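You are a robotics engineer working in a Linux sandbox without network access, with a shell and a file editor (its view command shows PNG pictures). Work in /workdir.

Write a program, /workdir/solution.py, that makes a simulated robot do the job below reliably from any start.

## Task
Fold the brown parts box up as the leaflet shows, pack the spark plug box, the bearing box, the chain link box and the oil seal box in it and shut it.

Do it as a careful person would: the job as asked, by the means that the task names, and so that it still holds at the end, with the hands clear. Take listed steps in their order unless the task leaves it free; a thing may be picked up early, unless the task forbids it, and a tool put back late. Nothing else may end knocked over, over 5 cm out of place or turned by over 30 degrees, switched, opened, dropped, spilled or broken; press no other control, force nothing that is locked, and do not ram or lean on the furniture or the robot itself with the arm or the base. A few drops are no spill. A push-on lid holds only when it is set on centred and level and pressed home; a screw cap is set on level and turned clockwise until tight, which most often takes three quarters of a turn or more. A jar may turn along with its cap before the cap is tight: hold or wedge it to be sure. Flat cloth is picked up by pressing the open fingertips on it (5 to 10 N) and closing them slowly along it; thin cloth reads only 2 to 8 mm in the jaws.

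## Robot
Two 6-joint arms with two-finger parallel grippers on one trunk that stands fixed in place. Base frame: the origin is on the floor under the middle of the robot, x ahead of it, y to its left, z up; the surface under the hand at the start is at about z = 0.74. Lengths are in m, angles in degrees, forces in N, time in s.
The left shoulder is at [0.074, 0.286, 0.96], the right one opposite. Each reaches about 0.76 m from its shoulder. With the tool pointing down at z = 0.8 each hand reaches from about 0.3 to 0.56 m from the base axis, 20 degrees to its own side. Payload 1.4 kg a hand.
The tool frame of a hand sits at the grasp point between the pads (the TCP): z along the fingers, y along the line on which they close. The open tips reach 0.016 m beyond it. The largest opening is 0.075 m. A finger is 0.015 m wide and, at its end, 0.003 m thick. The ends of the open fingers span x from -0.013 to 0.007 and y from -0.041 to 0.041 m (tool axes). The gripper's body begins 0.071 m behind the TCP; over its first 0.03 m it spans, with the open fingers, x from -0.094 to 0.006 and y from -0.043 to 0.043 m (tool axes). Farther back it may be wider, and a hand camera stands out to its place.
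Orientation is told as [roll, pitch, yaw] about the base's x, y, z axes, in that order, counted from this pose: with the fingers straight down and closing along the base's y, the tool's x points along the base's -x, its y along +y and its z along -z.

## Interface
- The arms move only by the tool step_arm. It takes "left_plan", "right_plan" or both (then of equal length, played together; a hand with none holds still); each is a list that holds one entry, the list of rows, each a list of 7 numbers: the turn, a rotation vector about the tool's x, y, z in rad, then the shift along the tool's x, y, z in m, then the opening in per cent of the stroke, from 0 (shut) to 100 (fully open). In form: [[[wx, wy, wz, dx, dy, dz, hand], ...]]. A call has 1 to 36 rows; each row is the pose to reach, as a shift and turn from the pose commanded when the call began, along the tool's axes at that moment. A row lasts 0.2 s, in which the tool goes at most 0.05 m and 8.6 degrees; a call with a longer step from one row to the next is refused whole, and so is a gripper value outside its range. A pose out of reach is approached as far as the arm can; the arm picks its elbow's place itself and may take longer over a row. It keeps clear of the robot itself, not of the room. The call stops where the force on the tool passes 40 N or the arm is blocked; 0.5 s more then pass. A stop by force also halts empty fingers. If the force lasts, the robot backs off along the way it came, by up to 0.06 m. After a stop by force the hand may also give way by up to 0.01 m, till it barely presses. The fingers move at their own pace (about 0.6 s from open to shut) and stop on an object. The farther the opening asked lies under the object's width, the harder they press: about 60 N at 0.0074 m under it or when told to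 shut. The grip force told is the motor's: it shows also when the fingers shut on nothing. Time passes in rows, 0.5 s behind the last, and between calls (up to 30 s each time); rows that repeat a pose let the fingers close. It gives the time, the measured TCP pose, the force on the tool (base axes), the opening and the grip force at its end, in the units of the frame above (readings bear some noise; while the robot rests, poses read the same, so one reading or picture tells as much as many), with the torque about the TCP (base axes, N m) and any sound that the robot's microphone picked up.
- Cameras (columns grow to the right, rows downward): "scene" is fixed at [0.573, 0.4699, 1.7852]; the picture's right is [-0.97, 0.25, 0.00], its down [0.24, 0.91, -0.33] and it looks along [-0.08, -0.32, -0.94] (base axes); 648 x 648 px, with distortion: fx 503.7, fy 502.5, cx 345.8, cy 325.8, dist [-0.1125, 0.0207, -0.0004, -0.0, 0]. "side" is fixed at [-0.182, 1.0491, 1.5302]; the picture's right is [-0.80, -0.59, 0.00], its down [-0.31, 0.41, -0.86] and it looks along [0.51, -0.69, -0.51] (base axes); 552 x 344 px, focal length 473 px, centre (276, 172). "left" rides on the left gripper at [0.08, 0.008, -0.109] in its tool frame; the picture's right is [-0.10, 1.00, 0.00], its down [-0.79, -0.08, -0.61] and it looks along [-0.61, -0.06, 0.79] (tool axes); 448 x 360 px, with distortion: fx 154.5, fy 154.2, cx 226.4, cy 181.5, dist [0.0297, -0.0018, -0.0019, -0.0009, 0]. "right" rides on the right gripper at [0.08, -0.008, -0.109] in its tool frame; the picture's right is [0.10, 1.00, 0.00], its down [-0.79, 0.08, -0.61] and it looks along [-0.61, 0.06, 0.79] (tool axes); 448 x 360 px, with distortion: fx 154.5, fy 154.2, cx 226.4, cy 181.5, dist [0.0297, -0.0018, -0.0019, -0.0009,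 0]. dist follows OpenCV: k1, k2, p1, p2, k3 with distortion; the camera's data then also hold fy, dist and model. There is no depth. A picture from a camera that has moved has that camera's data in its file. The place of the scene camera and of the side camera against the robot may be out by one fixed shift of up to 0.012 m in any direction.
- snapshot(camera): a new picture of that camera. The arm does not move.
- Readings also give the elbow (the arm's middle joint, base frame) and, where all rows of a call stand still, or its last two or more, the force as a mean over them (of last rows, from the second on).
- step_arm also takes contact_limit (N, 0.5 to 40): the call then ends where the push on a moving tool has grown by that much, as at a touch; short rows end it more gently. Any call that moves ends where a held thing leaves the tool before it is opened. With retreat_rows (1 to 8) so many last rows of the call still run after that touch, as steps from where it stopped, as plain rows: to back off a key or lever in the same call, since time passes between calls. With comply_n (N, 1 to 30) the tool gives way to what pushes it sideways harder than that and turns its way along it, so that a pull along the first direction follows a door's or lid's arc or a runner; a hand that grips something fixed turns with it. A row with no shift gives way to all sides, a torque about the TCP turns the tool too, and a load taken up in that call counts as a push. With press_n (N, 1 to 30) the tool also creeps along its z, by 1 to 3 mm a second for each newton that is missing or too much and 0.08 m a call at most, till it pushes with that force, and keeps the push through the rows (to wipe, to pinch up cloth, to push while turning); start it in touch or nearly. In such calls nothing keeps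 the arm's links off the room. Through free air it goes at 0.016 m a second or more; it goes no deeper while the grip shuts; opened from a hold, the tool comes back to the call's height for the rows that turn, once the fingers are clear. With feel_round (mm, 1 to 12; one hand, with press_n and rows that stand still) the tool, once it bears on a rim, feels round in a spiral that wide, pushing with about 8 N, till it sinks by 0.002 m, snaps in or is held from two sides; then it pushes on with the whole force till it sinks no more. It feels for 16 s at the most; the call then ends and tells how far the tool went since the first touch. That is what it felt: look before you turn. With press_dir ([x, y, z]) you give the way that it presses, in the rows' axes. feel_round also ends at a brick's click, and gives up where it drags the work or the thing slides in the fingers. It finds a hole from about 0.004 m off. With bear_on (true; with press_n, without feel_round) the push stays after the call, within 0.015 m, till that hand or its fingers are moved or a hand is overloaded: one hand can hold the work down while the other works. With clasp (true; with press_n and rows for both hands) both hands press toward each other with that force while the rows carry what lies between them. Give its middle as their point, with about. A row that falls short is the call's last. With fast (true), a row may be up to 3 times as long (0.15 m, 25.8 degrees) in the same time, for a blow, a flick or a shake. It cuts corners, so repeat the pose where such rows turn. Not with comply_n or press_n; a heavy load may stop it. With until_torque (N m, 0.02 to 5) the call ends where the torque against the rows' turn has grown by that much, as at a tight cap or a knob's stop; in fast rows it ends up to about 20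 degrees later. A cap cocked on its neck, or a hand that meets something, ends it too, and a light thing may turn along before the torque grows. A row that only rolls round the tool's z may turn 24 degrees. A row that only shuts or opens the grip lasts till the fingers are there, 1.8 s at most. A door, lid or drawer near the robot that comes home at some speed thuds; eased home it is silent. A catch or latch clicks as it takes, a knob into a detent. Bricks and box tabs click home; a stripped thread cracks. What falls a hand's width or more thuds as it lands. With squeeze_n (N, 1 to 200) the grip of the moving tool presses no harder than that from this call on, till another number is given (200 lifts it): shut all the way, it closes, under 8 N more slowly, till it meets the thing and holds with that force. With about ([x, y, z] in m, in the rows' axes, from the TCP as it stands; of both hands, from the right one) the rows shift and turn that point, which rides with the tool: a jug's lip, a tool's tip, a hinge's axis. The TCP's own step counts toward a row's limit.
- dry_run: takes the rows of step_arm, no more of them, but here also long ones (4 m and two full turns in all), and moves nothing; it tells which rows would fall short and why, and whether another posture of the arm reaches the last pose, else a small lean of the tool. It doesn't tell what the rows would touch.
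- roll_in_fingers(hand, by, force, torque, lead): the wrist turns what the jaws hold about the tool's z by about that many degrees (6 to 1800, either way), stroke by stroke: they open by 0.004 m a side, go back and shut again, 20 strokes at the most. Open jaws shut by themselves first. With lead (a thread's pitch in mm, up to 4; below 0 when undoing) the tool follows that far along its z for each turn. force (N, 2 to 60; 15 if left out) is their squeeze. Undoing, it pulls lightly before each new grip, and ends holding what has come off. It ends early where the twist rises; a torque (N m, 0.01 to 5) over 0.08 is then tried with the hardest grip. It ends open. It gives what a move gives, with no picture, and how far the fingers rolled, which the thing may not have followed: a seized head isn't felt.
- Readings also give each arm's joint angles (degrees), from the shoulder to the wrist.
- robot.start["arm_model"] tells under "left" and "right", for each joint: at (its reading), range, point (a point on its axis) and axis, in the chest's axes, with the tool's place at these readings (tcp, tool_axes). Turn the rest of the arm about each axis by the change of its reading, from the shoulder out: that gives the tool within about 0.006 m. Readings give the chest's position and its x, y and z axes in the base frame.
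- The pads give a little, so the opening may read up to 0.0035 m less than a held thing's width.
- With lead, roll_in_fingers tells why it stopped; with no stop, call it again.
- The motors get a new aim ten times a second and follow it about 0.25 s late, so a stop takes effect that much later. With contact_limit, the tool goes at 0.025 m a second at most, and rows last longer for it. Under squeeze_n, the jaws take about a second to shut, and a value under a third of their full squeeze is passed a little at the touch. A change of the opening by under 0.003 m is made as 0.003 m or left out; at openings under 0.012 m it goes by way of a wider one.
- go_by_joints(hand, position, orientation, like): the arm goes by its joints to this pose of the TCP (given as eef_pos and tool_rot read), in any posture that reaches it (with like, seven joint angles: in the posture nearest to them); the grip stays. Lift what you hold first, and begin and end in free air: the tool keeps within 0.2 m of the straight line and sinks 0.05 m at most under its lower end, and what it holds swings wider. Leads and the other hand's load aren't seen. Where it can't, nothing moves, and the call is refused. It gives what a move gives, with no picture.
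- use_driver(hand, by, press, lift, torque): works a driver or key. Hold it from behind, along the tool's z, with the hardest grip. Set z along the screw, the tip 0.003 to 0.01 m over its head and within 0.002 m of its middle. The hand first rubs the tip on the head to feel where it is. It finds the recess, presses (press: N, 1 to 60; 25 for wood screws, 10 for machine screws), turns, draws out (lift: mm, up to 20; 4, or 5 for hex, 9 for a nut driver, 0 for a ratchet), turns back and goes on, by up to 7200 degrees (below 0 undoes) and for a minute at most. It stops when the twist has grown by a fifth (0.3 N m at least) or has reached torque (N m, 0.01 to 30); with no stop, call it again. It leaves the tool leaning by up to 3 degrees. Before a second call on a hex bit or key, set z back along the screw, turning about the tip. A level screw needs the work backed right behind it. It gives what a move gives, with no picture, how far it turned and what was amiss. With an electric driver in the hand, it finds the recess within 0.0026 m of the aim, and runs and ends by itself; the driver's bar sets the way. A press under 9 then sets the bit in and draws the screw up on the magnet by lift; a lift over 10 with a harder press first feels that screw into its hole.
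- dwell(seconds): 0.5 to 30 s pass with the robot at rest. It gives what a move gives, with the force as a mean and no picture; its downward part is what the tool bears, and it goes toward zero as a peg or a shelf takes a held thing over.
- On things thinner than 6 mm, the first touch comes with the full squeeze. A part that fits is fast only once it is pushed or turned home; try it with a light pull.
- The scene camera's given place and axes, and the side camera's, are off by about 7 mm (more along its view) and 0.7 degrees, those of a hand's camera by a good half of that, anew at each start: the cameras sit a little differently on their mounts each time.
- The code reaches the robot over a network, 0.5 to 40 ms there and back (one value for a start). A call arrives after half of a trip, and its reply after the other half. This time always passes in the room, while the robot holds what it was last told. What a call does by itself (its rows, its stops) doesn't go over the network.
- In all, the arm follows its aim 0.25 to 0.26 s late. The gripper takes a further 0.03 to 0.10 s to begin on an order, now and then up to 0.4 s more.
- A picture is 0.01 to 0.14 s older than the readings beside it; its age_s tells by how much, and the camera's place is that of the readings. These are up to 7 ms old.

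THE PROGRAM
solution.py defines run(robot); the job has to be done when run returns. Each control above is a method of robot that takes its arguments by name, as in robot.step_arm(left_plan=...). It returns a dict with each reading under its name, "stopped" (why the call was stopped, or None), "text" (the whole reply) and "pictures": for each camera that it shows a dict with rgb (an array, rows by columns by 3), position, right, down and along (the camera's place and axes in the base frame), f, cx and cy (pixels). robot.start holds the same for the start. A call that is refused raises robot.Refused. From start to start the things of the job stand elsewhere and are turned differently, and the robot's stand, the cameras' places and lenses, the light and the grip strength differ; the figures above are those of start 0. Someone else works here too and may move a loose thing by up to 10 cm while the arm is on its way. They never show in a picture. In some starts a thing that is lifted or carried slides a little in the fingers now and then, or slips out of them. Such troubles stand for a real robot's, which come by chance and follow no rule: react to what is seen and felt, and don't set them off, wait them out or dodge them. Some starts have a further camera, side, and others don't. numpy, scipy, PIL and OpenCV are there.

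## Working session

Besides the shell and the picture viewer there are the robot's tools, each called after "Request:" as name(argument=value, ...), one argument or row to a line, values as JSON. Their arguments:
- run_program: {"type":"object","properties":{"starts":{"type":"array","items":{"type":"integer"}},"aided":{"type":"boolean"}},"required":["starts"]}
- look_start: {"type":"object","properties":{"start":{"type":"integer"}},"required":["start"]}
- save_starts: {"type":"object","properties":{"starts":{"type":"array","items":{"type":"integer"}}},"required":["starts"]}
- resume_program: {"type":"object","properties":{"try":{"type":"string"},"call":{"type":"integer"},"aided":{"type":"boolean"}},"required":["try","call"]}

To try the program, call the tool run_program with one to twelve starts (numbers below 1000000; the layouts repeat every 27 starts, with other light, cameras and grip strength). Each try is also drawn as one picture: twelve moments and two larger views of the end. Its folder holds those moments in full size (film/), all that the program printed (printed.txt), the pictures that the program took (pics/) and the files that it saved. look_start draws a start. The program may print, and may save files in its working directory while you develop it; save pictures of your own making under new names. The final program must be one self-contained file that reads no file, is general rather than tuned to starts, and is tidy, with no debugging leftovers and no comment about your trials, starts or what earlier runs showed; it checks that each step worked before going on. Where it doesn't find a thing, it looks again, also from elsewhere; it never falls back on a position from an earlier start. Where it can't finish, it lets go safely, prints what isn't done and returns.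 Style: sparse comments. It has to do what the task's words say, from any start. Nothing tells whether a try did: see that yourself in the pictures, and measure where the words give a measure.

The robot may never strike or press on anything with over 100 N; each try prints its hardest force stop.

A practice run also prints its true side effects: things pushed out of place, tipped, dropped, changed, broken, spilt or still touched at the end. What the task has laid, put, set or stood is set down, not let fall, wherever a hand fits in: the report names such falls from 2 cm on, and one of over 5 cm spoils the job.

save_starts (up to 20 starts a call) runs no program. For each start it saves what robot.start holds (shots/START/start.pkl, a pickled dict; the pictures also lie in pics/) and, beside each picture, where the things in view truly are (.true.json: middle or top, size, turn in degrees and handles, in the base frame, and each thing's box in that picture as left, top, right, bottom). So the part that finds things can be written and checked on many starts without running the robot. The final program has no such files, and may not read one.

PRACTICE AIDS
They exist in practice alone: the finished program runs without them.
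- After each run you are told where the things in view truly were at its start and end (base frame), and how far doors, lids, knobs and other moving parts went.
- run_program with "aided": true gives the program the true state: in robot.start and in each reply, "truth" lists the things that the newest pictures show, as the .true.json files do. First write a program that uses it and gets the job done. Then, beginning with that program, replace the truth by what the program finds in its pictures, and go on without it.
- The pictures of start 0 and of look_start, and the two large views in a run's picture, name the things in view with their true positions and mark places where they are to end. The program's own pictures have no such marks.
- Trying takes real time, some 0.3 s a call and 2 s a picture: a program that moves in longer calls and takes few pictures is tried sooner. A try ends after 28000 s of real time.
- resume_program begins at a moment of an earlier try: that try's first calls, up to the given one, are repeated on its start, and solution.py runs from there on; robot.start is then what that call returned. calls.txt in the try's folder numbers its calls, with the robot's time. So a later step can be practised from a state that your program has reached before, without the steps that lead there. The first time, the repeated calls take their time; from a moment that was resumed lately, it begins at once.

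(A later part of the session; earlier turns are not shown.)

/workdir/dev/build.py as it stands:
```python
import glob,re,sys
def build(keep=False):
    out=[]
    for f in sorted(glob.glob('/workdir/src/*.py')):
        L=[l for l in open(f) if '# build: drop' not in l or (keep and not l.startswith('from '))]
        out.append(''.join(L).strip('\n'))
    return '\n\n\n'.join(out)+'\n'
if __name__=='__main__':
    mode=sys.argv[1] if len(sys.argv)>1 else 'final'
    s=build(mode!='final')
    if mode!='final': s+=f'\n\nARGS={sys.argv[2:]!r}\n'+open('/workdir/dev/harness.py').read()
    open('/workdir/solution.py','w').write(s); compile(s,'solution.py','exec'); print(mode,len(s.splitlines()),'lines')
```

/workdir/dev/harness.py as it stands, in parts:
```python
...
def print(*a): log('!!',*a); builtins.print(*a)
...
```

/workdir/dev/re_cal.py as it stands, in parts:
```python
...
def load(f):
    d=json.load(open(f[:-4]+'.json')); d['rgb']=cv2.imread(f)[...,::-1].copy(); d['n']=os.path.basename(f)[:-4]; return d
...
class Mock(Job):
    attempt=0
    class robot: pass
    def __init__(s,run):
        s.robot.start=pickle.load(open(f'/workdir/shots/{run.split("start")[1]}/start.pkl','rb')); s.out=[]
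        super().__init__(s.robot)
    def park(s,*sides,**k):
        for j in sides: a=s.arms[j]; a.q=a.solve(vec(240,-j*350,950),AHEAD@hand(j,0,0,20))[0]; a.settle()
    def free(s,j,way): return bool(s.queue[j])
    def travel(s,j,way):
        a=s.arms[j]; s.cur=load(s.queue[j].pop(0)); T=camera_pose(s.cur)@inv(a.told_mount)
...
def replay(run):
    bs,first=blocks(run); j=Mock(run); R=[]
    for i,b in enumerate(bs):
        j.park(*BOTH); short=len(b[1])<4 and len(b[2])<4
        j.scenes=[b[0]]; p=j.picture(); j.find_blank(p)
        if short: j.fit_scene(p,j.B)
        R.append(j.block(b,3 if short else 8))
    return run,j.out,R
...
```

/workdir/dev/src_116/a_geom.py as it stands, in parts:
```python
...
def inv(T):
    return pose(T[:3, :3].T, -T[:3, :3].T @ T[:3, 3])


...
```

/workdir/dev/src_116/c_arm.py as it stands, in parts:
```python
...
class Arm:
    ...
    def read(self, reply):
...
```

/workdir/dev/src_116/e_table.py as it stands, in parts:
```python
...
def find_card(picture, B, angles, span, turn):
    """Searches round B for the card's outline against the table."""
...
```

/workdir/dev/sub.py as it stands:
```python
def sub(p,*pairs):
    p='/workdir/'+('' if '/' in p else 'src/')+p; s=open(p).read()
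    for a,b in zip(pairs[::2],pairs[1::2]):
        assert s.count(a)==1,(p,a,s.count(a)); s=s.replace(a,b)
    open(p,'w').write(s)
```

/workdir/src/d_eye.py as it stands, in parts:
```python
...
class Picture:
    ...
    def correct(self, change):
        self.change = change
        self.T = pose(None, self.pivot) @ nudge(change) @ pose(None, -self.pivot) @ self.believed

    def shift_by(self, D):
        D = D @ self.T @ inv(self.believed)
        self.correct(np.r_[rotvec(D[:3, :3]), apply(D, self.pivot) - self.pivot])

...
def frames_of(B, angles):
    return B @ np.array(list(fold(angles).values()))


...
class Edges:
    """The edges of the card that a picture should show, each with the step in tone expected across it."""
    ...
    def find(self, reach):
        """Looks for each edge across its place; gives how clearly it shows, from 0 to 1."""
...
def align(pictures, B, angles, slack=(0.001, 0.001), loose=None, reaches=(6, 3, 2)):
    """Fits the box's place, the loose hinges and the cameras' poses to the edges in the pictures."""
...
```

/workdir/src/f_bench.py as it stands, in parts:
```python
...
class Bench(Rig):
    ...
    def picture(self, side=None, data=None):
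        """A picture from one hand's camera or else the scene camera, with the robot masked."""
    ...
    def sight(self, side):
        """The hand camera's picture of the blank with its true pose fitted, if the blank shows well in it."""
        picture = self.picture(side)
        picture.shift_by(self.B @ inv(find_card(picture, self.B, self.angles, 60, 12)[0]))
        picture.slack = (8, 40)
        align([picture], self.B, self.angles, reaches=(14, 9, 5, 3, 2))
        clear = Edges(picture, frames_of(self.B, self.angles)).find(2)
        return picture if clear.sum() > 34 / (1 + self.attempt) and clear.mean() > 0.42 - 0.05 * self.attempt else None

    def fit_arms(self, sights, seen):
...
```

```bash
cd /workdir && PYTHONPATH=dev python - <<'E'
from sub import sub
sub('f_bench.py','''        picture = self.picture(side)
        picture.shift_by(self.B @ inv(find_card(picture, self.B, self.angles, 60, 12)[0]))
        picture.slack = (8, 40)
        align([picture], self.B, self.angles, reaches=(14, 9, 5, 3, 2))
        clear = Edges(picture, frames_of(self.B, self.angles)).find(2)
        return picture if clear.sum() > 34 / (1 + self.attempt) and clear.mean() > 0.42 - 0.05 * self.attempt else None
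''','''        picture, fits = self.picture(side), []
        picture.slack = (8, 40)
        for start, reaches in ((find_card(picture, self.B, self.angles, 60, 12)[0], (14, 9)), (self.B, (14, 9)), (self.B, (7,))):
            picture.correct(np.zeros(6))
            picture.shift_by(self.B @ inv(start))
            align([picture], self.B, self.angles, reaches=(*reaches, 5, 3, 2))
            fits.append((Edges(picture, frames_of(self.B, self.angles)).find(2), picture.change))
        clear, change = max(fits, key=lambda fit: (fit[0] - 0.25).sum())
        picture.correct(change)
        return picture if clear.sum() > 30 / (1 + self.attempt) and clear.mean() > 0.42 - 0.04 * self.attempt else None
''')
s=open('dev/re_cal.py').read().replace("    attempt=0\n","    attempt=int(os.environ.get('ATT',0))\n"); open('dev/re_cal.py','w').write(s)
E
ATT=1 python dev/re_cal.py 121_start179 > /tmp/o.txt; grep -c . /tmp/o.txt; grep calib /tmp/o.txt | cut -c1-190; grep left /tmp/o.txt | tail -22 | cut -c1-120;  ATT=0 python dev/re_cal.py 121_start179 | grep calib | cut -c1-190; ls shots | tr '\n' ' '
```

```text
126
  calib FAILED [0. 0. 0. 0. 0. 0.] [0. 0. 0.] [0. 0. 0. 0. 0. 0.] [0. 0. 0.] tips [0. 0. 0.] [0. 0. 0.] box [386.9 159.7 -83.4]
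  calib FAILED [0. 0. 0. 0. 0. 0.] [0. 0. 0.] [0. 0. 0. 0. 0. 0.] [0. 0. 0.] tips [0. 0. 0.] [0. 0. 0.] box [386.9 159.7 -83.4]
  calib ok [ 0.9 -2.7  2.8 -0.9  1.8  1. ] [-3. -2.  4.] [-0.1 -1.7  1.5  1.7  0.9  0.3] [-1.  0. -9.] tips [-10.  -3.  10.] [-7. -9. -4.] box [398.  163.9 -83.2]
  calib FAILED [ 0.9 -2.7  2.8 -0.9  1.8  1. ] [-3. -2.  4.] [-0.1 -1.7  1.5  1.7  0.9  0.3] [-1.  0. -9.] tips [-10.  -3.  10.] [-7. -9. -4.] box [450.9 109.2 -86.1]
  calib ok [ 1.1 -2.9  2.4 -1.3  1.2  2.3] [-2.  2. -6.] [-0.2 -0.7  0.3  1.9  0.5  0.3] [ 0. -2. -7.] tips [-4. -3.  4.] [-3. -9. -4.] box [454.7 109.1 -85.7]
  calib FAILED [ 1.1 -2.9  2.4 -1.3  1.2  2.3] [-2.  2. -6.] [-0.2 -0.7  0.3  1.9  0.5  0.3] [ 0. -2. -7.] tips [-4. -3.  4.] [-3. -9. -4.] box [454.7 109.3 -85.8]
  calib FAILED [ 1.1 -2.9  2.4 -1.3  1.2  2.3] [-2.  2. -6.] [-0.2 -0.7  0.3  1.9  0.5  0.3] [ 0. -2. -7.] tips [-4. -3.  4.] [-3. -9. -4.] box [454.7 109.3 -85.8]
  calib ok [ 0.7 -0.9  2.2 -2.6  1.5  1.3] [-3. -1.  6.] [-0.4 -0.   0.3  1.2  0.7  0.4] [ 2.  0. -0.] tips [-5. -2.  3.] [-0. -8. -3.] box [457.1 111.1 -86. ]
   216_left   ok n= 60 clear=0.41 change [-1 -1  1  2 -2 -7]                   res 1.7deg 5mm   final clear 0.17
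   218_left   ok n= 95 clear=0.43 change [ 1 -1  0 -1  2  2]                   res 1.0deg 2mm   final clear 0.33
   259_left   -- n= 27 clear=0.35 change [ 0 -1  0  1  2  0]                   res 1.2deg 2mm   final clear 0.06
   261_left   -- n= 60 clear=0.28 change [ -3  -1 -11 -64 -20  20]             res 11.3deg 70mm   final clear 0.12
   263_left   ok n= 29 clear=0.52 change [ 1 -1 -1 -1  1 -2]                   res 1.9deg 3mm   final clear 0.13
   265_left   -- n= 25 clear=0.31 change [ 0 -1  1  2 -5 -2]                   res 1.8deg 5mm   final clear 0.24
   267_left   -- n= 37 clear=0.34 change [ 0  0  2  1 -3  2]                   res 1.7deg 1mm   final clear 0.12
   269_left   -- n= 36 clear=0.32 change [-2  0  2  3  2 -3]                   res 1.7deg 4mm   final clear 0.10
   272_left   ok n= 57 clear=0.42 change [ 2 -3  0 -3 -6  7]                   res 4.4deg 10mm   final clear 0.06
   308_left   -- n= 26 clear=0.34 change [ 1 -1  0  4  3  0]                   res 1.1deg 5mm   final clear 0.04
   310_left   -- n= 62 clear=0.27 change [ -4  -4  -7 -19 -32   3]             res 9.2deg 38mm   final clear 0.16
   312_left   ok n= 30 clear=0.51 change [ 2  0 -1 -2 -2  1]                   res 1.8deg 3mm   final clear 0.11
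   314_left   -- n= 44 clear=0.33 change [ 0 -1  2  0 -7  0]                   res 2.0deg 8mm   final clear 0.27
   316_left   -- n= 57 clear=0.36 change [ -4  -2  -3  -6 -15  15]             res 5.7deg 24mm   final clear 0.13
   352_left   ok n= 99 clear=0.51 change [ 1  0 -1  0  1  0]                   res 0.5deg 3mm   final clear 0.31
   354_left   -- n= 38 clear=0.24 change [ 0  1  2  2  3 -2]                   res 2.0deg 5mm   final clear 0.16
   356_left   ok n= 41 clear=0.39 change [ 0  0  0 -5 -1  0]                   res 0.1deg 2mm   final clear 0.38
   358_left   ok n= 84 clear=0.43 change [-2  0  0  3 -4 -1]                   res 1.4deg 3mm   final clear 0.21
   360_left   ok n= 73 clear=0.41 change [ 1  0  1  3  1 -1]                   res 0.8deg 2mm   final clear 0.38
   362_left   ok n=119 clear=0.49 change [ 0  0  0  2 -2 -1]                   res 0.7deg 2mm   final clear 0.39
   364_left   ok n= 56 clear=0.39 change [ 2  0 -1 -5 -1  0]                   res 1.4deg 4mm   final clear 0.12
   366_left   ok n= 38 clear=0.40 change [ 0  0  0 -3  0 -1]                   res 0.3deg 1mm   final clear 0.36
  calib FAILED [0. 0. 0. 0. 0. 0.] [0. 0. 0.] [0. 0. 0. 0. 0. 0.] [0. 0. 0.] tips [0. 0. 0.] [0. 0. 0.] box [387.  159.7 -83.4]
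  calib FAILED [0. 0. 0. 0. 0. 0.] [0. 0. 0.] [0. 0. 0. 0. 0. 0.] [0. 0. 0.] tips [0. 0. 0.] [0. 0. 0.] box [386.9 159.7 -83.4]
  calib FAILED [0. 0. 0. 0. 0. 0.] [0. 0. 0.] [0. 0. 0. 0. 0. 0.] [0. 0. 0.] tips [0. 0. 0.] [0. 0. 0.] box [388.5 157.9 -83.3]
  calib FAILED [0. 0. 0. 0. 0. 0.] [0. 0. 0.] [0. 0. 0. 0. 0. 0.] [0. 0. 0.] tips [0. 0. 0.] [0. 0. 0.] box [441.2 103.1 -86.2]
  calib FAILED [0. 0. 0. 0. 0. 0.] [0. 0. 0.] [0. 0. 0. 0. 0. 0.] [0. 0. 0.] tips [0. 0. 0.] [0. 0. 0.] box [441.2 103.1 -86.2]
  calib FAILED [0. 0. 0. 0. 0. 0.] [0. 0. 0.] [0. 0. 0. 0. 0. 0.] [0. 0. 0.] tips [0. 0. 0.] [0. 0. 0.] box [441.2 103.1 -86.2]
  calib FAILED [0. 0. 0. 0. 0. 0.] [0. 0. 0.] [0. 0. 0. 0. 0. 0.] [0. 0. 0.] tips [0. 0. 0.] [0. 0. 0.] box [441.2 103.1 -86.2]
  calib ok [ 1.  -0.3 -0.8 -0.4  1.1  1.5] [-6.  1. -2.] [-0.7 -0.   0.3  1.2  0.7  0.4] [ 0. -2. -0.] tips [ 1. -5.  2.] [  0. -12.  -3.] box [457.6 106.6 -86.3]
0 1 10 1000 1001 1002 1003 1004 1005 1006 1007 1008 1009 1010 1011 1012 1013 1014 1015 1016 1017 1018 1019 1020 1021 1022 1023 1024 1025 1026 1027 1028 1029 1030 1031 1032 1033 1034 1035 1036 1037 1038 1039 1040 1041 1042 1043 1044 1045 1046 1047 1048 1049 1050 1051 1052 1053 1054 1055 1056 1057 1058 1059 11 12 124 125 126 127 128 129 13 130 131 132 133 134 135 136 137 138 139 14 140 141 142 143 144 145 146 147 148 149 15 150 151 152 153 154 155 156 157 16 17 171 172 179 18 19 2 20 21 22 23 24 25 26 27 28 29 3 30 31 32 33 34 35 36 37 38 39 4 5 6 7 8 9 
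```

```bash
cd /workdir && sed 's/3 if short else 8/VIEWS[:3] if short else VIEWS/' dev/re_cal.py > /tmp/re_old.py && (time OMP_NUM_THREADS=1 SRC=/workdir/dev/src_116 OUT=/tmp/old.pkl python /tmp/re_old.py 100 102 104 > /tmp/old.txt) 2>&1 | grep real; (time OMP_NUM_THREADS=1 OUT=/tmp/new.pkl python dev/re_cal.py 100 102 104 > /tmp/new.txt) 2>&1 | grep real; python - <<'E'
import pickle,numpy as np
o,n=(pickle.load(open(f'/tmp/{k}.pkl','rb')) for k in ('old','new'))
for (run,_,A),(_,_,B) in zip(o,n):
    d=[np.abs(np.array(a[2])-b[2]).max() for a,b in zip(A,B)]
    if max(d)>1.5 or any(b[0]!='ok' for b in B): print(run,[(a[0],b[0],sum(r[2] for r in a[1]),sum(r[2] for r in b[1])) for a,b in zip(A,B)],np.round(d,1))
for X in (o,n):
    R=np.array([r for _,_,A in X for r in A[-1][1]],float); print(len(R),R.mean(0).round(3),R[R[:,2]>0].max(0).round(1))
E
```

```text
real	5m25.479s
Still running in the background as job /tmp/bash_jobs.1000/8098cec14e51 (pid 14049).
```

```bash
cat /tmp/bash_jobs.1000/8098cec14e51/stdout /tmp/bash_jobs.1000/8098cec14e51/stderr
```

```text
real	5m25.479s
real	6m23.626s
100_start129 [('ok', 'ok', 5, 6), ('ok', 'ok', 11, 16)] [4.3 2.4]
102_start141 [('ok', 'ok', 6, 6), ('ok', 'ok', 15, 16)] [1.8 0.7]
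102_start145 [('ok', 'ok', 6, 6), ('ok', 'ok', 14, 16)] [0.1 1.5]
102_start146 [('ok', 'ok', 6, 6), ('ok', 'ok', 14, 16)] [0.1 1.7]
104_start149 [('ok', 'ok', 5, 6), ('ok', 'ok', 14, 16)] [1.6 1.1]
104_start150 [('ok', 'ok', 6, 6), ('ok', 'ok', 14, 16)] [1.  1.6]
104_start156 [('ok', 'ok', 5, 6), ('ok', 'ok', 13, 16)] [4.2 1.7]
572 [0.567 2.657 0.923 0.523] [ 2.3 12.7  1.   0.7]
572 [0.49  1.999 0.998 0.527] [ 1.6 13.4  1.   0.7]
```

```bash
cd /workdir && python dev/build.py && cp solution.py dev/final_122.py && diff dev/final_116.py solution.py; grep -n "attempt" solution.py | head -5
```

```text
final 1934 lines
527c527,528
<         self.warmth = (self.rgb[..., 0] - self.rgb[..., 2]) / total / 0.03
---
>         fading = np.interp(self.rgb[..., 1], (246, 255), (1, 0.45)).astype("f4")
>         self.warmth = (self.rgb[..., 0] - self.rgb[..., 2]) / total / fading / 0.03
530a532,533
>         washed_out = cv2.erode(self.rgb.min(-1), np.ones((7, 7))) > 242
>         self.robot[washed_out] = 0
890c893,894
<          (10, 110, 80, 25, 20, 30), (0, -10, 80, 8, 0, 70), (30, 0, 80, 30, 10, -25), (40, 215, 70, 45, 22, 0)]
---
>          (10, 110, 80, 25, 20, 30), (0, -10, 80, 8, 0, 70), (30, 0, 80, 30, 10, -25), (40, 215, 70, 45, 22, 0),
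>          (100, 90, 80, 15, 0, 0), (100, -30, 80, 15, -10, 20), (70, 160, 80, 30, 10, 0), (20, 10, 110, 0, -15, 0)]
1071,1072c1075
<         picture = self.picture(side)
<         picture.shift_by(self.B @ inv(find_card(picture, self.B, self.angles, 60, 12)[0]))
---
>         picture, fits = self.picture(side), []
1074,1076c1077,1084
<         align([picture], self.B, self.angles, reaches=(14, 9, 5, 3, 2))
<         clear = Edges(picture, frames_of(self.B, self.angles)).find(2)
<         return picture if len(clear) > 80 and clear.mean() > 0.42 else None
---
>         for start, reaches in ((find_card(picture, self.B, self.angles, 60, 12)[0], (14, 9)), (self.B, (14, 9)), (self.B, (7,))):
>             picture.correct(np.zeros(6))
>             picture.shift_by(self.B @ inv(start))
>             align([picture], self.B, self.angles, reaches=(*reaches, 5, 3, 2))
>             fits.append((Edges(picture, frames_of(self.B, self.angles)).find(2), picture.change))
>         clear, change = max(fits, key=lambda fit: (fit[0] - 0.25).sum())
>         picture.correct(change)
>         return picture if clear.sum() > 30 / (1 + self.attempt) and clear.mean() > 0.42 - 0.04 * self.attempt else None
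1109,1110c1117,1118
<     def calibrate(self, views):
<         """Measures how the hands and the scene camera truly lie, by looking at the flat blank."""
---
>     def calibrate(self, count):
>         """Measures how the hands and the scene camera truly lie, from that many views of the flat blank or more."""
1117c1125,1127
<             for x, y, z, *posture in views:
---
>             for k, (x, y, z, *posture) in enumerate(VIEWS):
>                 if k >= count and agreed[s] > count / 2:
>                     break
1134c1144
<         if apart(self.B, seen) > 4 or min(agreed[s] for s in BOTH) < (len(views) + 1) // 2:
---
>         if apart(self.B, seen) > 4 or min(agreed[s] for s in BOTH) < count / 2:
1833c1843
<         self.calibrate(VIEWS[:3])
---
>         self.calibrate(3)
1838c1848
<         self.calibrate(VIEWS)
---
>         self.calibrate(8)
1084:        return picture if clear.sum() > 30 / (1 + self.attempt) and clear.mean() > 0.42 - 0.04 * self.attempt else None
1332:            goal, before = self.better_place(works, slack + 15 * self.attempt), self.B
1625:        self.go(s, grip.moved(30 * Z), grip, contact_limit=15 + 5 * self.attempt)
1662:            if item and (name in self.laid or self.attempt > 1):
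1707:                x, y = 58, between(a, (20, 70), ((295, 288, 301)[self.attempt % 3], 294))
```

Request:
run_program(
  starts=[179,183,184,185,186,187,188,189,190,191,192,193],
)

```text
start 179: the program ran to its end; ended at 756 s after 462 calls; force stops 3, the hardest at 60 N; side effects: none; picture: runs/122_start179/film.png
truly, at the start (base frame, m): brown parts box middle [0.405, 0.166, 0.741], turned -83.0 degrees; spark plug box middle [0.407, -0.184, 0.76], turned -62.0 degrees; brown parts box inside top [0.407, 0.166, 0.743], turned -83.0 degrees; bearing box middle [0.447, -0.259, 0.758], turned -62.0 degrees; chain link box middle [0.509, -0.129, 0.758], turned -62.0 degrees; oil seal box middle [0.549, -0.204, 0.757], turned -62.0 degrees; brown parts box front wall middle [0.309, 0.154, 0.741], turned to -0.0 degrees (shut 90.0, open 0.0); brown parts box wall top middle [0.28, 0.15, 0.741], turned to -0.0 degrees (shut 90.0, open 0.0); brown parts box right front ear middle [0.324, 0.033, 0.741], turned to -0.0 degrees (shut 90.0, open 0.0); brown parts box inner wall middle [0.252, 0.146, 0.741], turned to -0.0 degrees (shut 90.0, open 0.0); brown parts box right side middle [0.421, 0.045, 0.741], turned to 0.0 degrees (shut 90.0, open 0.0); brown parts box left front ear middle [0.293, 0.275, 0.741], turned to -0.0 degrees (shut 90.0, open 0.0); brown parts box left side middle [0.389, 0.287, 0.741], turned to 0.0 degrees (shut 90.0, open 0.0); brown parts box back wall middle [0.502, 0.179, 0.741], turned to -0.0 degrees (shut 90.0, open 0.0); brown parts box right back ear middle [0.517, 0.058, 0.741], turned to 0.0 degrees (shut 90.0, open 0.0); order board middle [0.479, -0.196, 0.744], turned -62.0 degrees
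truly, at the end (base frame, m): brown parts box middle [0.478, 0.095, 0.741], turned -91.0 degrees; spark plug box middle [0.407, -0.184, 0.76], turned -62.0 degrees; brown parts box inside top [0.479, 0.095, 0.743], turned -91.0 degrees; bearing box middle [0.447, -0.259, 0.758], turned -62.0 degrees; chain link box middle [0.509, -0.129, 0.758], turned -62.0 degrees; oil seal box middle [0.549, -0.204, 0.757], turned -62.0 degrees; brown parts box left front ear middle [0.408, 0.164, 0.767], turned to 85.9 degrees (shut 90.0, open 0.0); brown parts box inner wall middle [0.357, 0.097, 0.807], turned to 2.8 degrees (shut 90.0, open 0.0); brown parts box wall top middle [0.368, 0.097, 0.781], turned to 20.5 degrees (shut 90.0, open 0.0); brown parts box left side middle [0.479, 0.192, 0.767], turned to 89.1 degrees (shut 90.0, open 0.0); order board middle [0.479, -0.196, 0.744], turned -62.0 degrees; brown parts box front wall middle [0.388, 0.096, 0.76], turned to 44.6 degrees (shut 90.0, open 0.0); brown parts box left back ear middle [0.569, 0.209, 0.767], turned to -39.4 degrees (shut 90.0, open 0.0); brown parts box right front ear middle [0.408, 0.027, 0.769], turned to 88.9 degrees (shut 90.0, open 0.0)
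truly, parts that move: brown parts box front wall turns from 90 (shut) to 0 (open) degrees: -0 at the start, -0 to 90.6 on the way, 44.6 at the end; brown parts box wall top turns from 90 (shut) to 0 (open) degrees: -0 at the start, -0 to 70.7 on the way, 20.5 at the end; brown parts box right front ear turns from 90 (shut) to 0 (open) degrees: -0 at the start, -77.2 to 154.9 on the way, 88.9 at the end; brown parts box inner wall turns from 90 (shut) to 0 (open) degrees: -0 at the start, -3.4 to 22.3 on the way, 2.8 at the end; brown parts box right side turns from 90 (shut) to 0 (open) degrees: 0 at the start, 0 to 160.7 on the way, 86.7 at the end; brown parts box left front ear turns from 90 (shut) to 0 (open) degrees: -0 at the start, -78.9 to 163.6 on the way, 85.9 at the end; brown parts box left side turns from 90 (shut) to 0 (open) degrees: 0 at the start, 0 to 161.7 on the way, 89.1 at the end; brown parts box back wall turns from 90 (shut) to 0 (open) degrees: -0 at the start, -1.1 to 21.3 on the way, 4.7 at the end
find the blank: the blank wasn't seen well, or has moved
lay the blank ready: the blank wasn't seen well, or has moved
lock the front wall: the arm stopped: stopped in row 2 (left hand): the force on the tool passed its limit at 42 N (the readings are from after the stop); the commanded pose is now the measured one
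lock the front wall: the box has moved
lock the front wall: the front wall's tabs haven't clicked home
lock the front wall: the arm stopped: stopped in row 5 (left hand): the force on the tool passed its limit at 60 N (the readings are from after the stop); the commanded pose is now the measured one
lock the front wall: the arm stopped: stopped in row 5 (left hand): the force on the tool passed its limit at 58 N (the readings are from after the stop); the commanded pose is now the measured one
Not done: lock the front wall; press the front wall home; fold the left back ear; fold the right back ear; raise the back wall; pack the bearing box; pack the spark plug box; pack the chain link box; pack the oil seal box; fold the left wing; fold the right wing; fold the flap; shut the lid

start 183: the program ran to its end; ended at 894 s after 538 calls; force stops 0; side effects: none; picture: runs/122_start183/film.png
truly, at the start (base frame, m): brown parts box middle [0.449, 0.241, 0.741], turned 2.0 degrees; spark plug box middle [0.333, -0.181, 0.76], turned -17.0 degrees; brown parts box inside top [0.449, 0.243, 0.743], turned 2.0 degrees; bearing box middle [0.414, -0.206, 0.758], turned -17.0 degrees; chain link box middle [0.367, -0.07, 0.758], turned -17.0 degrees; oil seal box middle [0.449, -0.096, 0.757], turned -17.0 degrees; brown parts box left front ear middle [0.33, 0.14, 0.741], turned to -0.0 degrees (shut 90.0, open 0.0); brown parts box left side middle [0.327, 0.237, 0.741], turned to 0.0 degrees (shut 90.0, open 0.0); brown parts box front wall middle [0.452, 0.144, 0.741], turned to -0.0 degrees (shut 90.0, open 0.0); brown parts box wall top middle [0.453, 0.115, 0.741], turned to -0.0 degrees (shut 90.0, open 0.0); brown parts box inner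 wall middle [0.454, 0.087, 0.741], turned to -0.0 degrees (shut 90.0, open 0.0); order board middle [0.393, -0.139, 0.744], turned -17.0 degrees; brown parts box left back ear middle [0.324, 0.334, 0.741], turned to 0.0 degrees (shut 90.0, open 0.0); brown parts box back wall middle [0.445, 0.339, 0.741], turned to -0.0 degrees (shut 90.0, open 0.0); brown parts box right front ear middle [0.574, 0.148, 0.741], turned to -0.0 degrees (shut 90.0, open 0.0); brown parts box right side middle [0.571, 0.245, 0.741], turned to 0.0 degrees (shut 90.0, open 0.0)
truly, at the end (base frame, m): brown parts box middle [0.368, 0.122, 0.741], turned -88.0 degrees; spark plug box middle [0.337, 0.146, 0.754], turned 1.0 degrees; brown parts box inside top [0.37, 0.122, 0.743], turned -88.0 degrees; bearing box middle [0.39, 0.174, 0.752], turned 2.0 degrees; chain link box middle [0.407, 0.108, 0.752], turned 0.0 degrees; oil seal box middle [0.347, 0.068, 0.751], turned 1.0 degrees; brown parts box left front ear middle [0.297, 0.187, 0.767], turned to 89.6 degrees (shut 90.0, open 0.0); brown parts box left side middle [0.364, 0.219, 0.767], turned to 89.9 degrees (shut 90.0, open 0.0); brown parts box left lid wing middle [0.369, 0.213, 0.771], turned to 94.0 degrees (shut 90.0, open 0.0); brown parts box wall top middle [0.299, 0.119, 0.792], turned to 93.6 degrees (shut 90.0, open 0.0); brown parts box front wall middle [0.296, 0.119, 0.767], turned to 89.5 degrees (shut 90.0, open 0.0); brown parts box inner wall middle [0.303, 0.12, 0.767], turned to 85.6 degrees (shut 90.0, open 0.0); brown parts box lid flap middle [0.308, 0.12, 0.767], turned to 85.4 degrees (shut 90.0, open 0.0); brown parts box lid middle [0.375, 0.122, 0.79], turned to 94.3 degrees (shut 90.0, open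 0.0); brown parts box left back ear middle [0.434, 0.193, 0.767], turned to 89.5 degrees (shut 90.0, open 0.0); order board middle [0.393, -0.139, 0.744], turned -17.0 degrees
truly, parts that move: brown parts box left front ear turns from 90 (shut) to 0 (open) degrees: -0 at the start, -78.5 to 155.8 on the way, 89.6 at the end; brown parts box left side turns from 90 (shut) to 0 (open) degrees: 0 at the start, 0 to 161.1 on the way, 89.9 at the end; brown parts box front wall turns from 90 (shut) to 0 (open) degrees: -0 at the start, -0 to 90.5 on the way, 89.5 at the end; brown parts box wall top turns from 90 (shut) to 0 (open) degrees: -0 at the start, -0 to 98 on the way, 93.6 at the end; brown parts box inner wall turns from 90 (shut) to 0 (open) degrees: -0 at the start, -0 to 109 on the way, 85.6 at the end; brown parts box left back ear turns from 90 (shut) to 0 (open) degrees: 0 at the start, -78.5 to 159.8 on the way, 89.5 at the end; brown parts box back wall turns from 90 (shut) to 0 (open) degrees: -0 at the start, -1.1 to 90.5 on the way, 87.7 at the end; brown parts box right front ear turns from 90 (shut) to 0 (open) degrees: -0 at the start, -75.7 to 160.1 on the way, 89.6 at the end

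start 184: the program ran to its end; ended at 858 s after 480 calls; force stops 0; side effects: none; picture: runs/122_start184/film.png
truly, at the start (base frame, m): brown parts box middle [0.407, 0.189, 0.741], turned -120.0 degrees; spark plug box middle [0.459, -0.219, 0.76], turned 32.0 degrees; brown parts box inside top [0.408, 0.188, 0.743], turned -120.0 degrees; bearing box middle [0.531, -0.174, 0.758], turned 32.0 degrees; chain link box middle [0.398, -0.12, 0.758], turned 32.0 degrees; oil seal box middle [0.47, -0.076, 0.757], turned 32.0 degrees; brown parts box right side middle [0.346, 0.082, 0.741], turned to 0.0 degrees (shut 90.0, open 0.0); brown parts box right front ear middle [0.262, 0.131, 0.741], turned to -0.0 degrees (shut 90.0, open 0.0); brown parts box front wall middle [0.322, 0.237, 0.741], turned to -0.0 degrees (shut 90.0, open 0.0); brown parts box right back ear middle [0.43, 0.035, 0.741], turned to 0.0 degrees (shut 90.0, open 0.0); brown parts box wall top middle [0.297, 0.251, 0.741], turned to -0.0 degrees (shut 90.0, open 0.0); brown parts box inner wall middle [0.273, 0.265, 0.741], turned to -0.0 degrees (shut 90.0, open 0.0); brown parts box back wall middle [0.491, 0.14, 0.741], turned to -0.0 degrees (shut 90.0, open 0.0); brown parts box right lid wing middle [0.518, -0.004, 0.741], turned to 0.0 degrees (shut 90.0, open 0.0); order board middle [0.467, -0.146, 0.744], turned 32.0 degrees; brown parts box left side middle [0.468, 0.295, 0.741], turned to 0.0 degrees (shut 90.0, open 0.0)
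truly, at the end (base frame, m): brown parts box middle [0.361, 0.112, 0.741], turned -87.0 degrees; spark plug box middle [0.327, 0.143, 0.754], turned -176.0 degrees; brown parts box inside top [0.362, 0.112, 0.743], turned -87.0 degrees; bearing box middle [0.379, 0.164, 0.752], turned -177.0 degrees; chain link box middle [0.403, 0.1, 0.752], turned -178.0 degrees; oil seal box middle [0.345, 0.06, 0.751], turned -177.0 degrees; brown parts box left front ear middle [0.288, 0.176, 0.767], turned to 89.6 degrees (shut 90.0, open 0.0); brown parts box left side middle [0.355, 0.209, 0.767], turned to 89.6 degrees (shut 90.0, open 0.0); brown parts box left lid wing middle [0.36, 0.203, 0.771], turned to 94.2 degrees (shut 90.0, open 0.0); brown parts box wall top middle [0.292, 0.109, 0.793], turned to 89.0 degrees (shut 90.0, open 0.0); brown parts box front wall middle [0.289, 0.108, 0.767], turned to 89.4 degrees (shut 90.0, open 0.0); brown parts box inner wall middle [0.296, 0.109, 0.768], turned to 90.2 degrees (shut 90.0, open 0.0); brown parts box lid flap middle [0.3, 0.109, 0.766], turned to 85.2 degrees (shut 90.0, open 0.0); brown parts box left back ear middle [0.425, 0.184, 0.767], turned to 89.5 degrees (shut 90.0, open 0.0); brown parts box lid middle [0.368, 0.113, 0.79], turned to 94.6 degrees (shut 90.0, open 0.0); brown parts box back wall middle [0.433, 0.116, 0.767], turned to 87.7 degrees (shut 90.0, open 0.0)
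truly, parts that move: brown parts box right side turns from 90 (shut) to 0 (open) degrees: 0 at the start, 0 to 160.6 on the way, 91.5 at the end; brown parts box right front ear turns from 90 (shut) to 0 (open) degrees: -0 at the start, -76.8 to 160.7 on the way, 89.6 at the end; brown parts box front wall turns from 90 (shut) to 0 (open) degrees: -0 at the start, -0 to 90.6 on the way, 89.4 at the end; brown parts box right back ear turns from 90 (shut) to 0 (open) degrees: 0 at the start, -76.8 to 161.7 on the way, 89.5 at the end; brown parts box wall top turns from 90 (shut) to 0 (open) degrees: -0 at the start, -0 to 98 on the way, 89 at the end; brown parts box inner wall turns from 90 (shut) to 0 (open) degrees: -0 at the start, -0 to 108.7 on the way, 90.2 at the end; brown parts box back wall turns from 90 (shut) to 0 (open) degrees: -0 at the start, -1.1 to 90.5 on the way, 87.7 at the end; brown parts box right lid wing turns from 90 (shut) to 0 (open) degrees: 0 at the start, -0.1 to 172 on the way, 93.7 at the end

start 185: the program ran to its end; ended at 827 s after 464 calls; force stops 0; side effects: none; picture: runs/122_start185/film.png
truly, at the start (base frame, m): brown parts box middle [0.458, 0.084, 0.741], turned -102.0 degrees; spark plug box middle [0.504, -0.324, 0.76], turned 45.0 degrees; brown parts box inside top [0.46, 0.084, 0.743], turned -102.0 degrees; bearing box middle [0.564, -0.264, 0.758], turned 45.0 degrees; chain link box middle [0.422, -0.242, 0.758], turned 45.0 degrees; oil seal box middle [0.482, -0.182, 0.757], turned 45.0 degrees; order board middle [0.495, -0.251, 0.744], turned 45.0 degrees; brown parts box right front ear middle [0.338, -0.015, 0.741], turned to -0.0 degrees (shut 90.0, open 0.0);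 brown parts box inner wall middle [0.307, 0.116, 0.741], turned to -0.0 degrees (shut 90.0, open 0.0); brown parts box wall top middle [0.335, 0.11, 0.741], turned to -0.0 degrees (shut 90.0, open 0.0); brown parts box front wall middle [0.363, 0.104, 0.741], turned to -0.0 degrees (shut 90.0, open 0.0); brown parts box right side middle [0.434, -0.035, 0.741], turned to 0.0 degrees (shut 90.0, open 0.0); brown parts box left front ear middle [0.388, 0.224, 0.741], turned to -0.0 degrees (shut 90.0, open 0.0); brown parts box right back ear middle [0.528, -0.055, 0.741], turned to 0.0 degrees (shut 90.0, open 0.0); brown parts box left side middle [0.483, 0.204, 0.741], turned to 0.0 degrees (shut 90.0, open 0.0); brown parts box back wall middle [0.554, 0.064, 0.741], turned to -0.0 degrees (shut 90.0, open 0.0)
truly, at the end (base frame, m): brown parts box middle [0.35, -0.006, 0.741], turned -76.0 degrees; spark plug box middle [0.312, 0.019, 0.754], turned -165.0 degrees; brown parts box inside top [0.352, -0.006, 0.743], turned -76.0 degrees; bearing box middle [0.358, 0.046, 0.752], turned 105.0 degrees; chain link box middle [0.392, -0.007, 0.752], turned -166.0 degrees; oil seal box middle [0.344, -0.057, 0.751], turned -166.0 degrees; brown parts box right front ear middle [0.3, -0.087, 0.766], turned to 89.6 degrees (shut 90.0, open 0.0); brown parts box right side middle [0.373, -0.099, 0.767], turned to 91.5 degrees (shut 90.0, open 0.0); brown parts box right lid wing middle [0.376, -0.092, 0.77], turned to 96.1 degrees (shut 90.0, open 0.0); brown parts box left side middle [0.327, 0.088, 0.767], turned to 90.1 degrees (shut 90.0, open 0.0); brown parts box left lid wing middle [0.333, 0.083, 0.77], turned to 94.3 degrees (shut 90.0, open 0.0); order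 board middle [0.496, -0.251, 0.744], turned 45.0 degrees; brown parts box wall top middle [0.284, -0.022, 0.793], turned to 88.4 degrees (shut 90.0, open 0.0); brown parts box left front ear middle [0.267, 0.043, 0.767], turned to 89.6 degrees (shut 90.0, open 0.0); brown parts box front wall middle [0.28, -0.023, 0.767], turned to 89.4 degrees (shut 90.0, open 0.0); brown parts box inner wall middle [0.287, -0.022, 0.768], turned to 90.8 degrees (shut 90.0, open 0.0)
truly, parts that move: brown parts box right front ear turns from 90 (shut) to 0 (open) degrees: -0 at the start, -76.7 to 157.9 on the way, 89.6 at the end; brown parts box inner wall turns from 90 (shut) to 0 (open) degrees: -0 at the start, -0 to 110.3 on the way, 90.8 at the end; brown parts box wall top turns from 90 (shut) to 0 (open) degrees: -0 at the start, -0 to 98.1 on the way, 88.4 at the end; brown parts box front wall turns from 90 (shut) to 0 (open) degrees: -0 at the start, -0 to 90.6 on the way, 89.4 at the end; brown parts box right side turns from 90 (shut) to 0 (open) degrees: 0 at the start, 0 to 160.5 on the way, 91.5 at the end; brown parts box left front ear turns from 90 (shut) to 0 (open) degrees: -0 at the start, -78.6 to 156.8 on the way, 89.6 at the end; brown parts box right back ear turns from 90 (shut) to 0 (open) degrees: 0 at the start, -76.6 to 156.7 on the way, 89.5 at the end; brown parts box left side turns from 90 (shut) to 0 (open) degrees: 0 at the start, 0 to 161.1 on the way, 90.1 at the end

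start 186: the program ran to its end; ended at 890 s after 494 calls; force stops 0; side effects: none; picture: runs/122_start186/film.png
truly, at the start (base frame, m): brown parts box middle [0.42, 0.266, 0.741], turned -108.0 degrees; spark plug box middle [0.521, -0.109, 0.76], turned 148.0 degrees; brown parts box inside top [0.422, 0.265, 0.743], turned -108.0 degrees; bearing box middle [0.449, -0.064, 0.758], turned 148.0 degrees; chain link box middle [0.46, -0.208, 0.758], turned 148.0 degrees; oil seal box middle [0.388, -0.163, 0.757], turned 148.0 degrees; brown parts box right side middle [0.382, 0.15, 0.741], turned to 0.0 degrees (shut 90.0, open 0.0); brown parts box right front ear middle [0.289, 0.18, 0.741], turned to -0.0 degrees (shut 90.0, open 0.0); brown parts box front wall middle [0.328, 0.296, 0.741], turned to -0.0 degrees (shut 90.0, open 0.0); brown parts box wall top middle [0.3, 0.305, 0.741], turned to -0.0 degrees (shut 90.0, open 0.0); brown parts box right back ear middle [0.474, 0.12, 0.741], turned to 0.0 degrees (shut 90.0, open 0.0); brown parts box inner wall middle [0.273, 0.314, 0.741], turned to -0.0 degrees (shut 90.0, open 0.0); brown parts box back wall middle [0.513, 0.235, 0.741], turned to -0.0 degrees (shut 90.0, open 0.0); brown parts box left side middle [0.458, 0.382, 0.741], turned to 0.0 degrees (shut 90.0, open 0.0); brown parts box left front ear middle [0.366, 0.412, 0.741], turned to -0.0 degrees (shut 90.0, open 0.0); brown parts box right lid wing middle [0.568, 0.1, 0.741], turned to 0.0 degrees (shut 90.0, open 0.0)
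truly, at the end (base frame, m): brown parts box middle [0.365, 0.133, 0.741], turned -90.0 degrees; spark plug box middle [0.335, 0.164, 0.754], turned 180.0 degrees; brown parts box inside top [0.366, 0.133, 0.743], turned -90.0 degrees; bearing box middle [0.386, 0.177, 0.752], turned 180.0 degrees; chain link box middle [0.405, 0.122, 0.752], turned 178.0 degrees; oil seal box middle [0.346, 0.081, 0.751], turned 178.0 degrees; brown parts box left front ear middle [0.296, 0.2, 0.767], turned to 89.6 degrees (shut 90.0, open 0.0); brown parts box left side middle [0.365, 0.229, 0.767], turned to 90.3 degrees (shut 90.0, open 0.0); brown parts box left lid wing middle [0.37, 0.223, 0.77], turned to 94.3 degrees (shut 90.0, open 0.0); brown parts box wall top middle [0.296, 0.133, 0.792], turned to 93.5 degrees (shut 90.0, open 0.0); brown parts box front wall middle [0.293, 0.133, 0.767], turned to 89.5 degrees (shut 90.0, open 0.0); brown parts box inner wall middle [0.3, 0.133, 0.767], turned to 85.7 degrees (shut 90.0, open 0.0); brown parts box lid flap middle [0.304, 0.133, 0.765], turned to 84.7 degrees (shut 90.0, open 0.0); brown parts box lid middle [0.372, 0.133, 0.789], turned to 95.0 degrees (shut 90.0, open 0.0); brown parts box left back ear middle [0.433, 0.2, 0.767], turned to 89.5 degrees (shut 90.0, open 0.0); brown parts box right front ear middle [0.296, 0.066, 0.766], turned to 89.6 degrees (shut 90.0, open 0.0)
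truly, parts that move: brown parts box right side turns from 90 (shut) to 0 (open) degrees: 0 at the start, 0 to 160.6 on the way, 91.5 at the end; brown parts box right front ear turns from 90 (shut) to 0 (open) degrees: -0 at the start, -76.9 to 156.7 on the way, 89.6 at the end; brown parts box front wall turns from 90 (shut) to 0 (open) degrees: -0 at the start, -0 to 90.6 on the way, 89.5 at the end; brown parts box wall top turns from 90 (shut) to 0 (open) degrees: -0 at the start, -0 to 97.8 on the way, 93.5 at the end; brown parts box right back ear turns from 90 (shut) to 0 (open) degrees: 0 at the start, -76.9 to 160.2 on the way, 89.5 at the end; brown parts box inner wall turns from 90 (shut) to 0 (open) degrees: -0 at the start, -0 to 110 on the way, 85.7 at the end; brown parts box back wall turns from 90 (shut) to 0 (open) degrees: -0 at the start, -1.1 to 90.5 on the way, 87.7 at the end; brown parts box left side turns from 90 (shut) to 0 (open) degrees: 0 at the start, 0 to 161.1 on the way, 90.3 at the end

start 187: the program ran to its end; ended at 808 s after 474 calls; force stops 0; side effects: none; picture: runs/122_start187/film.png
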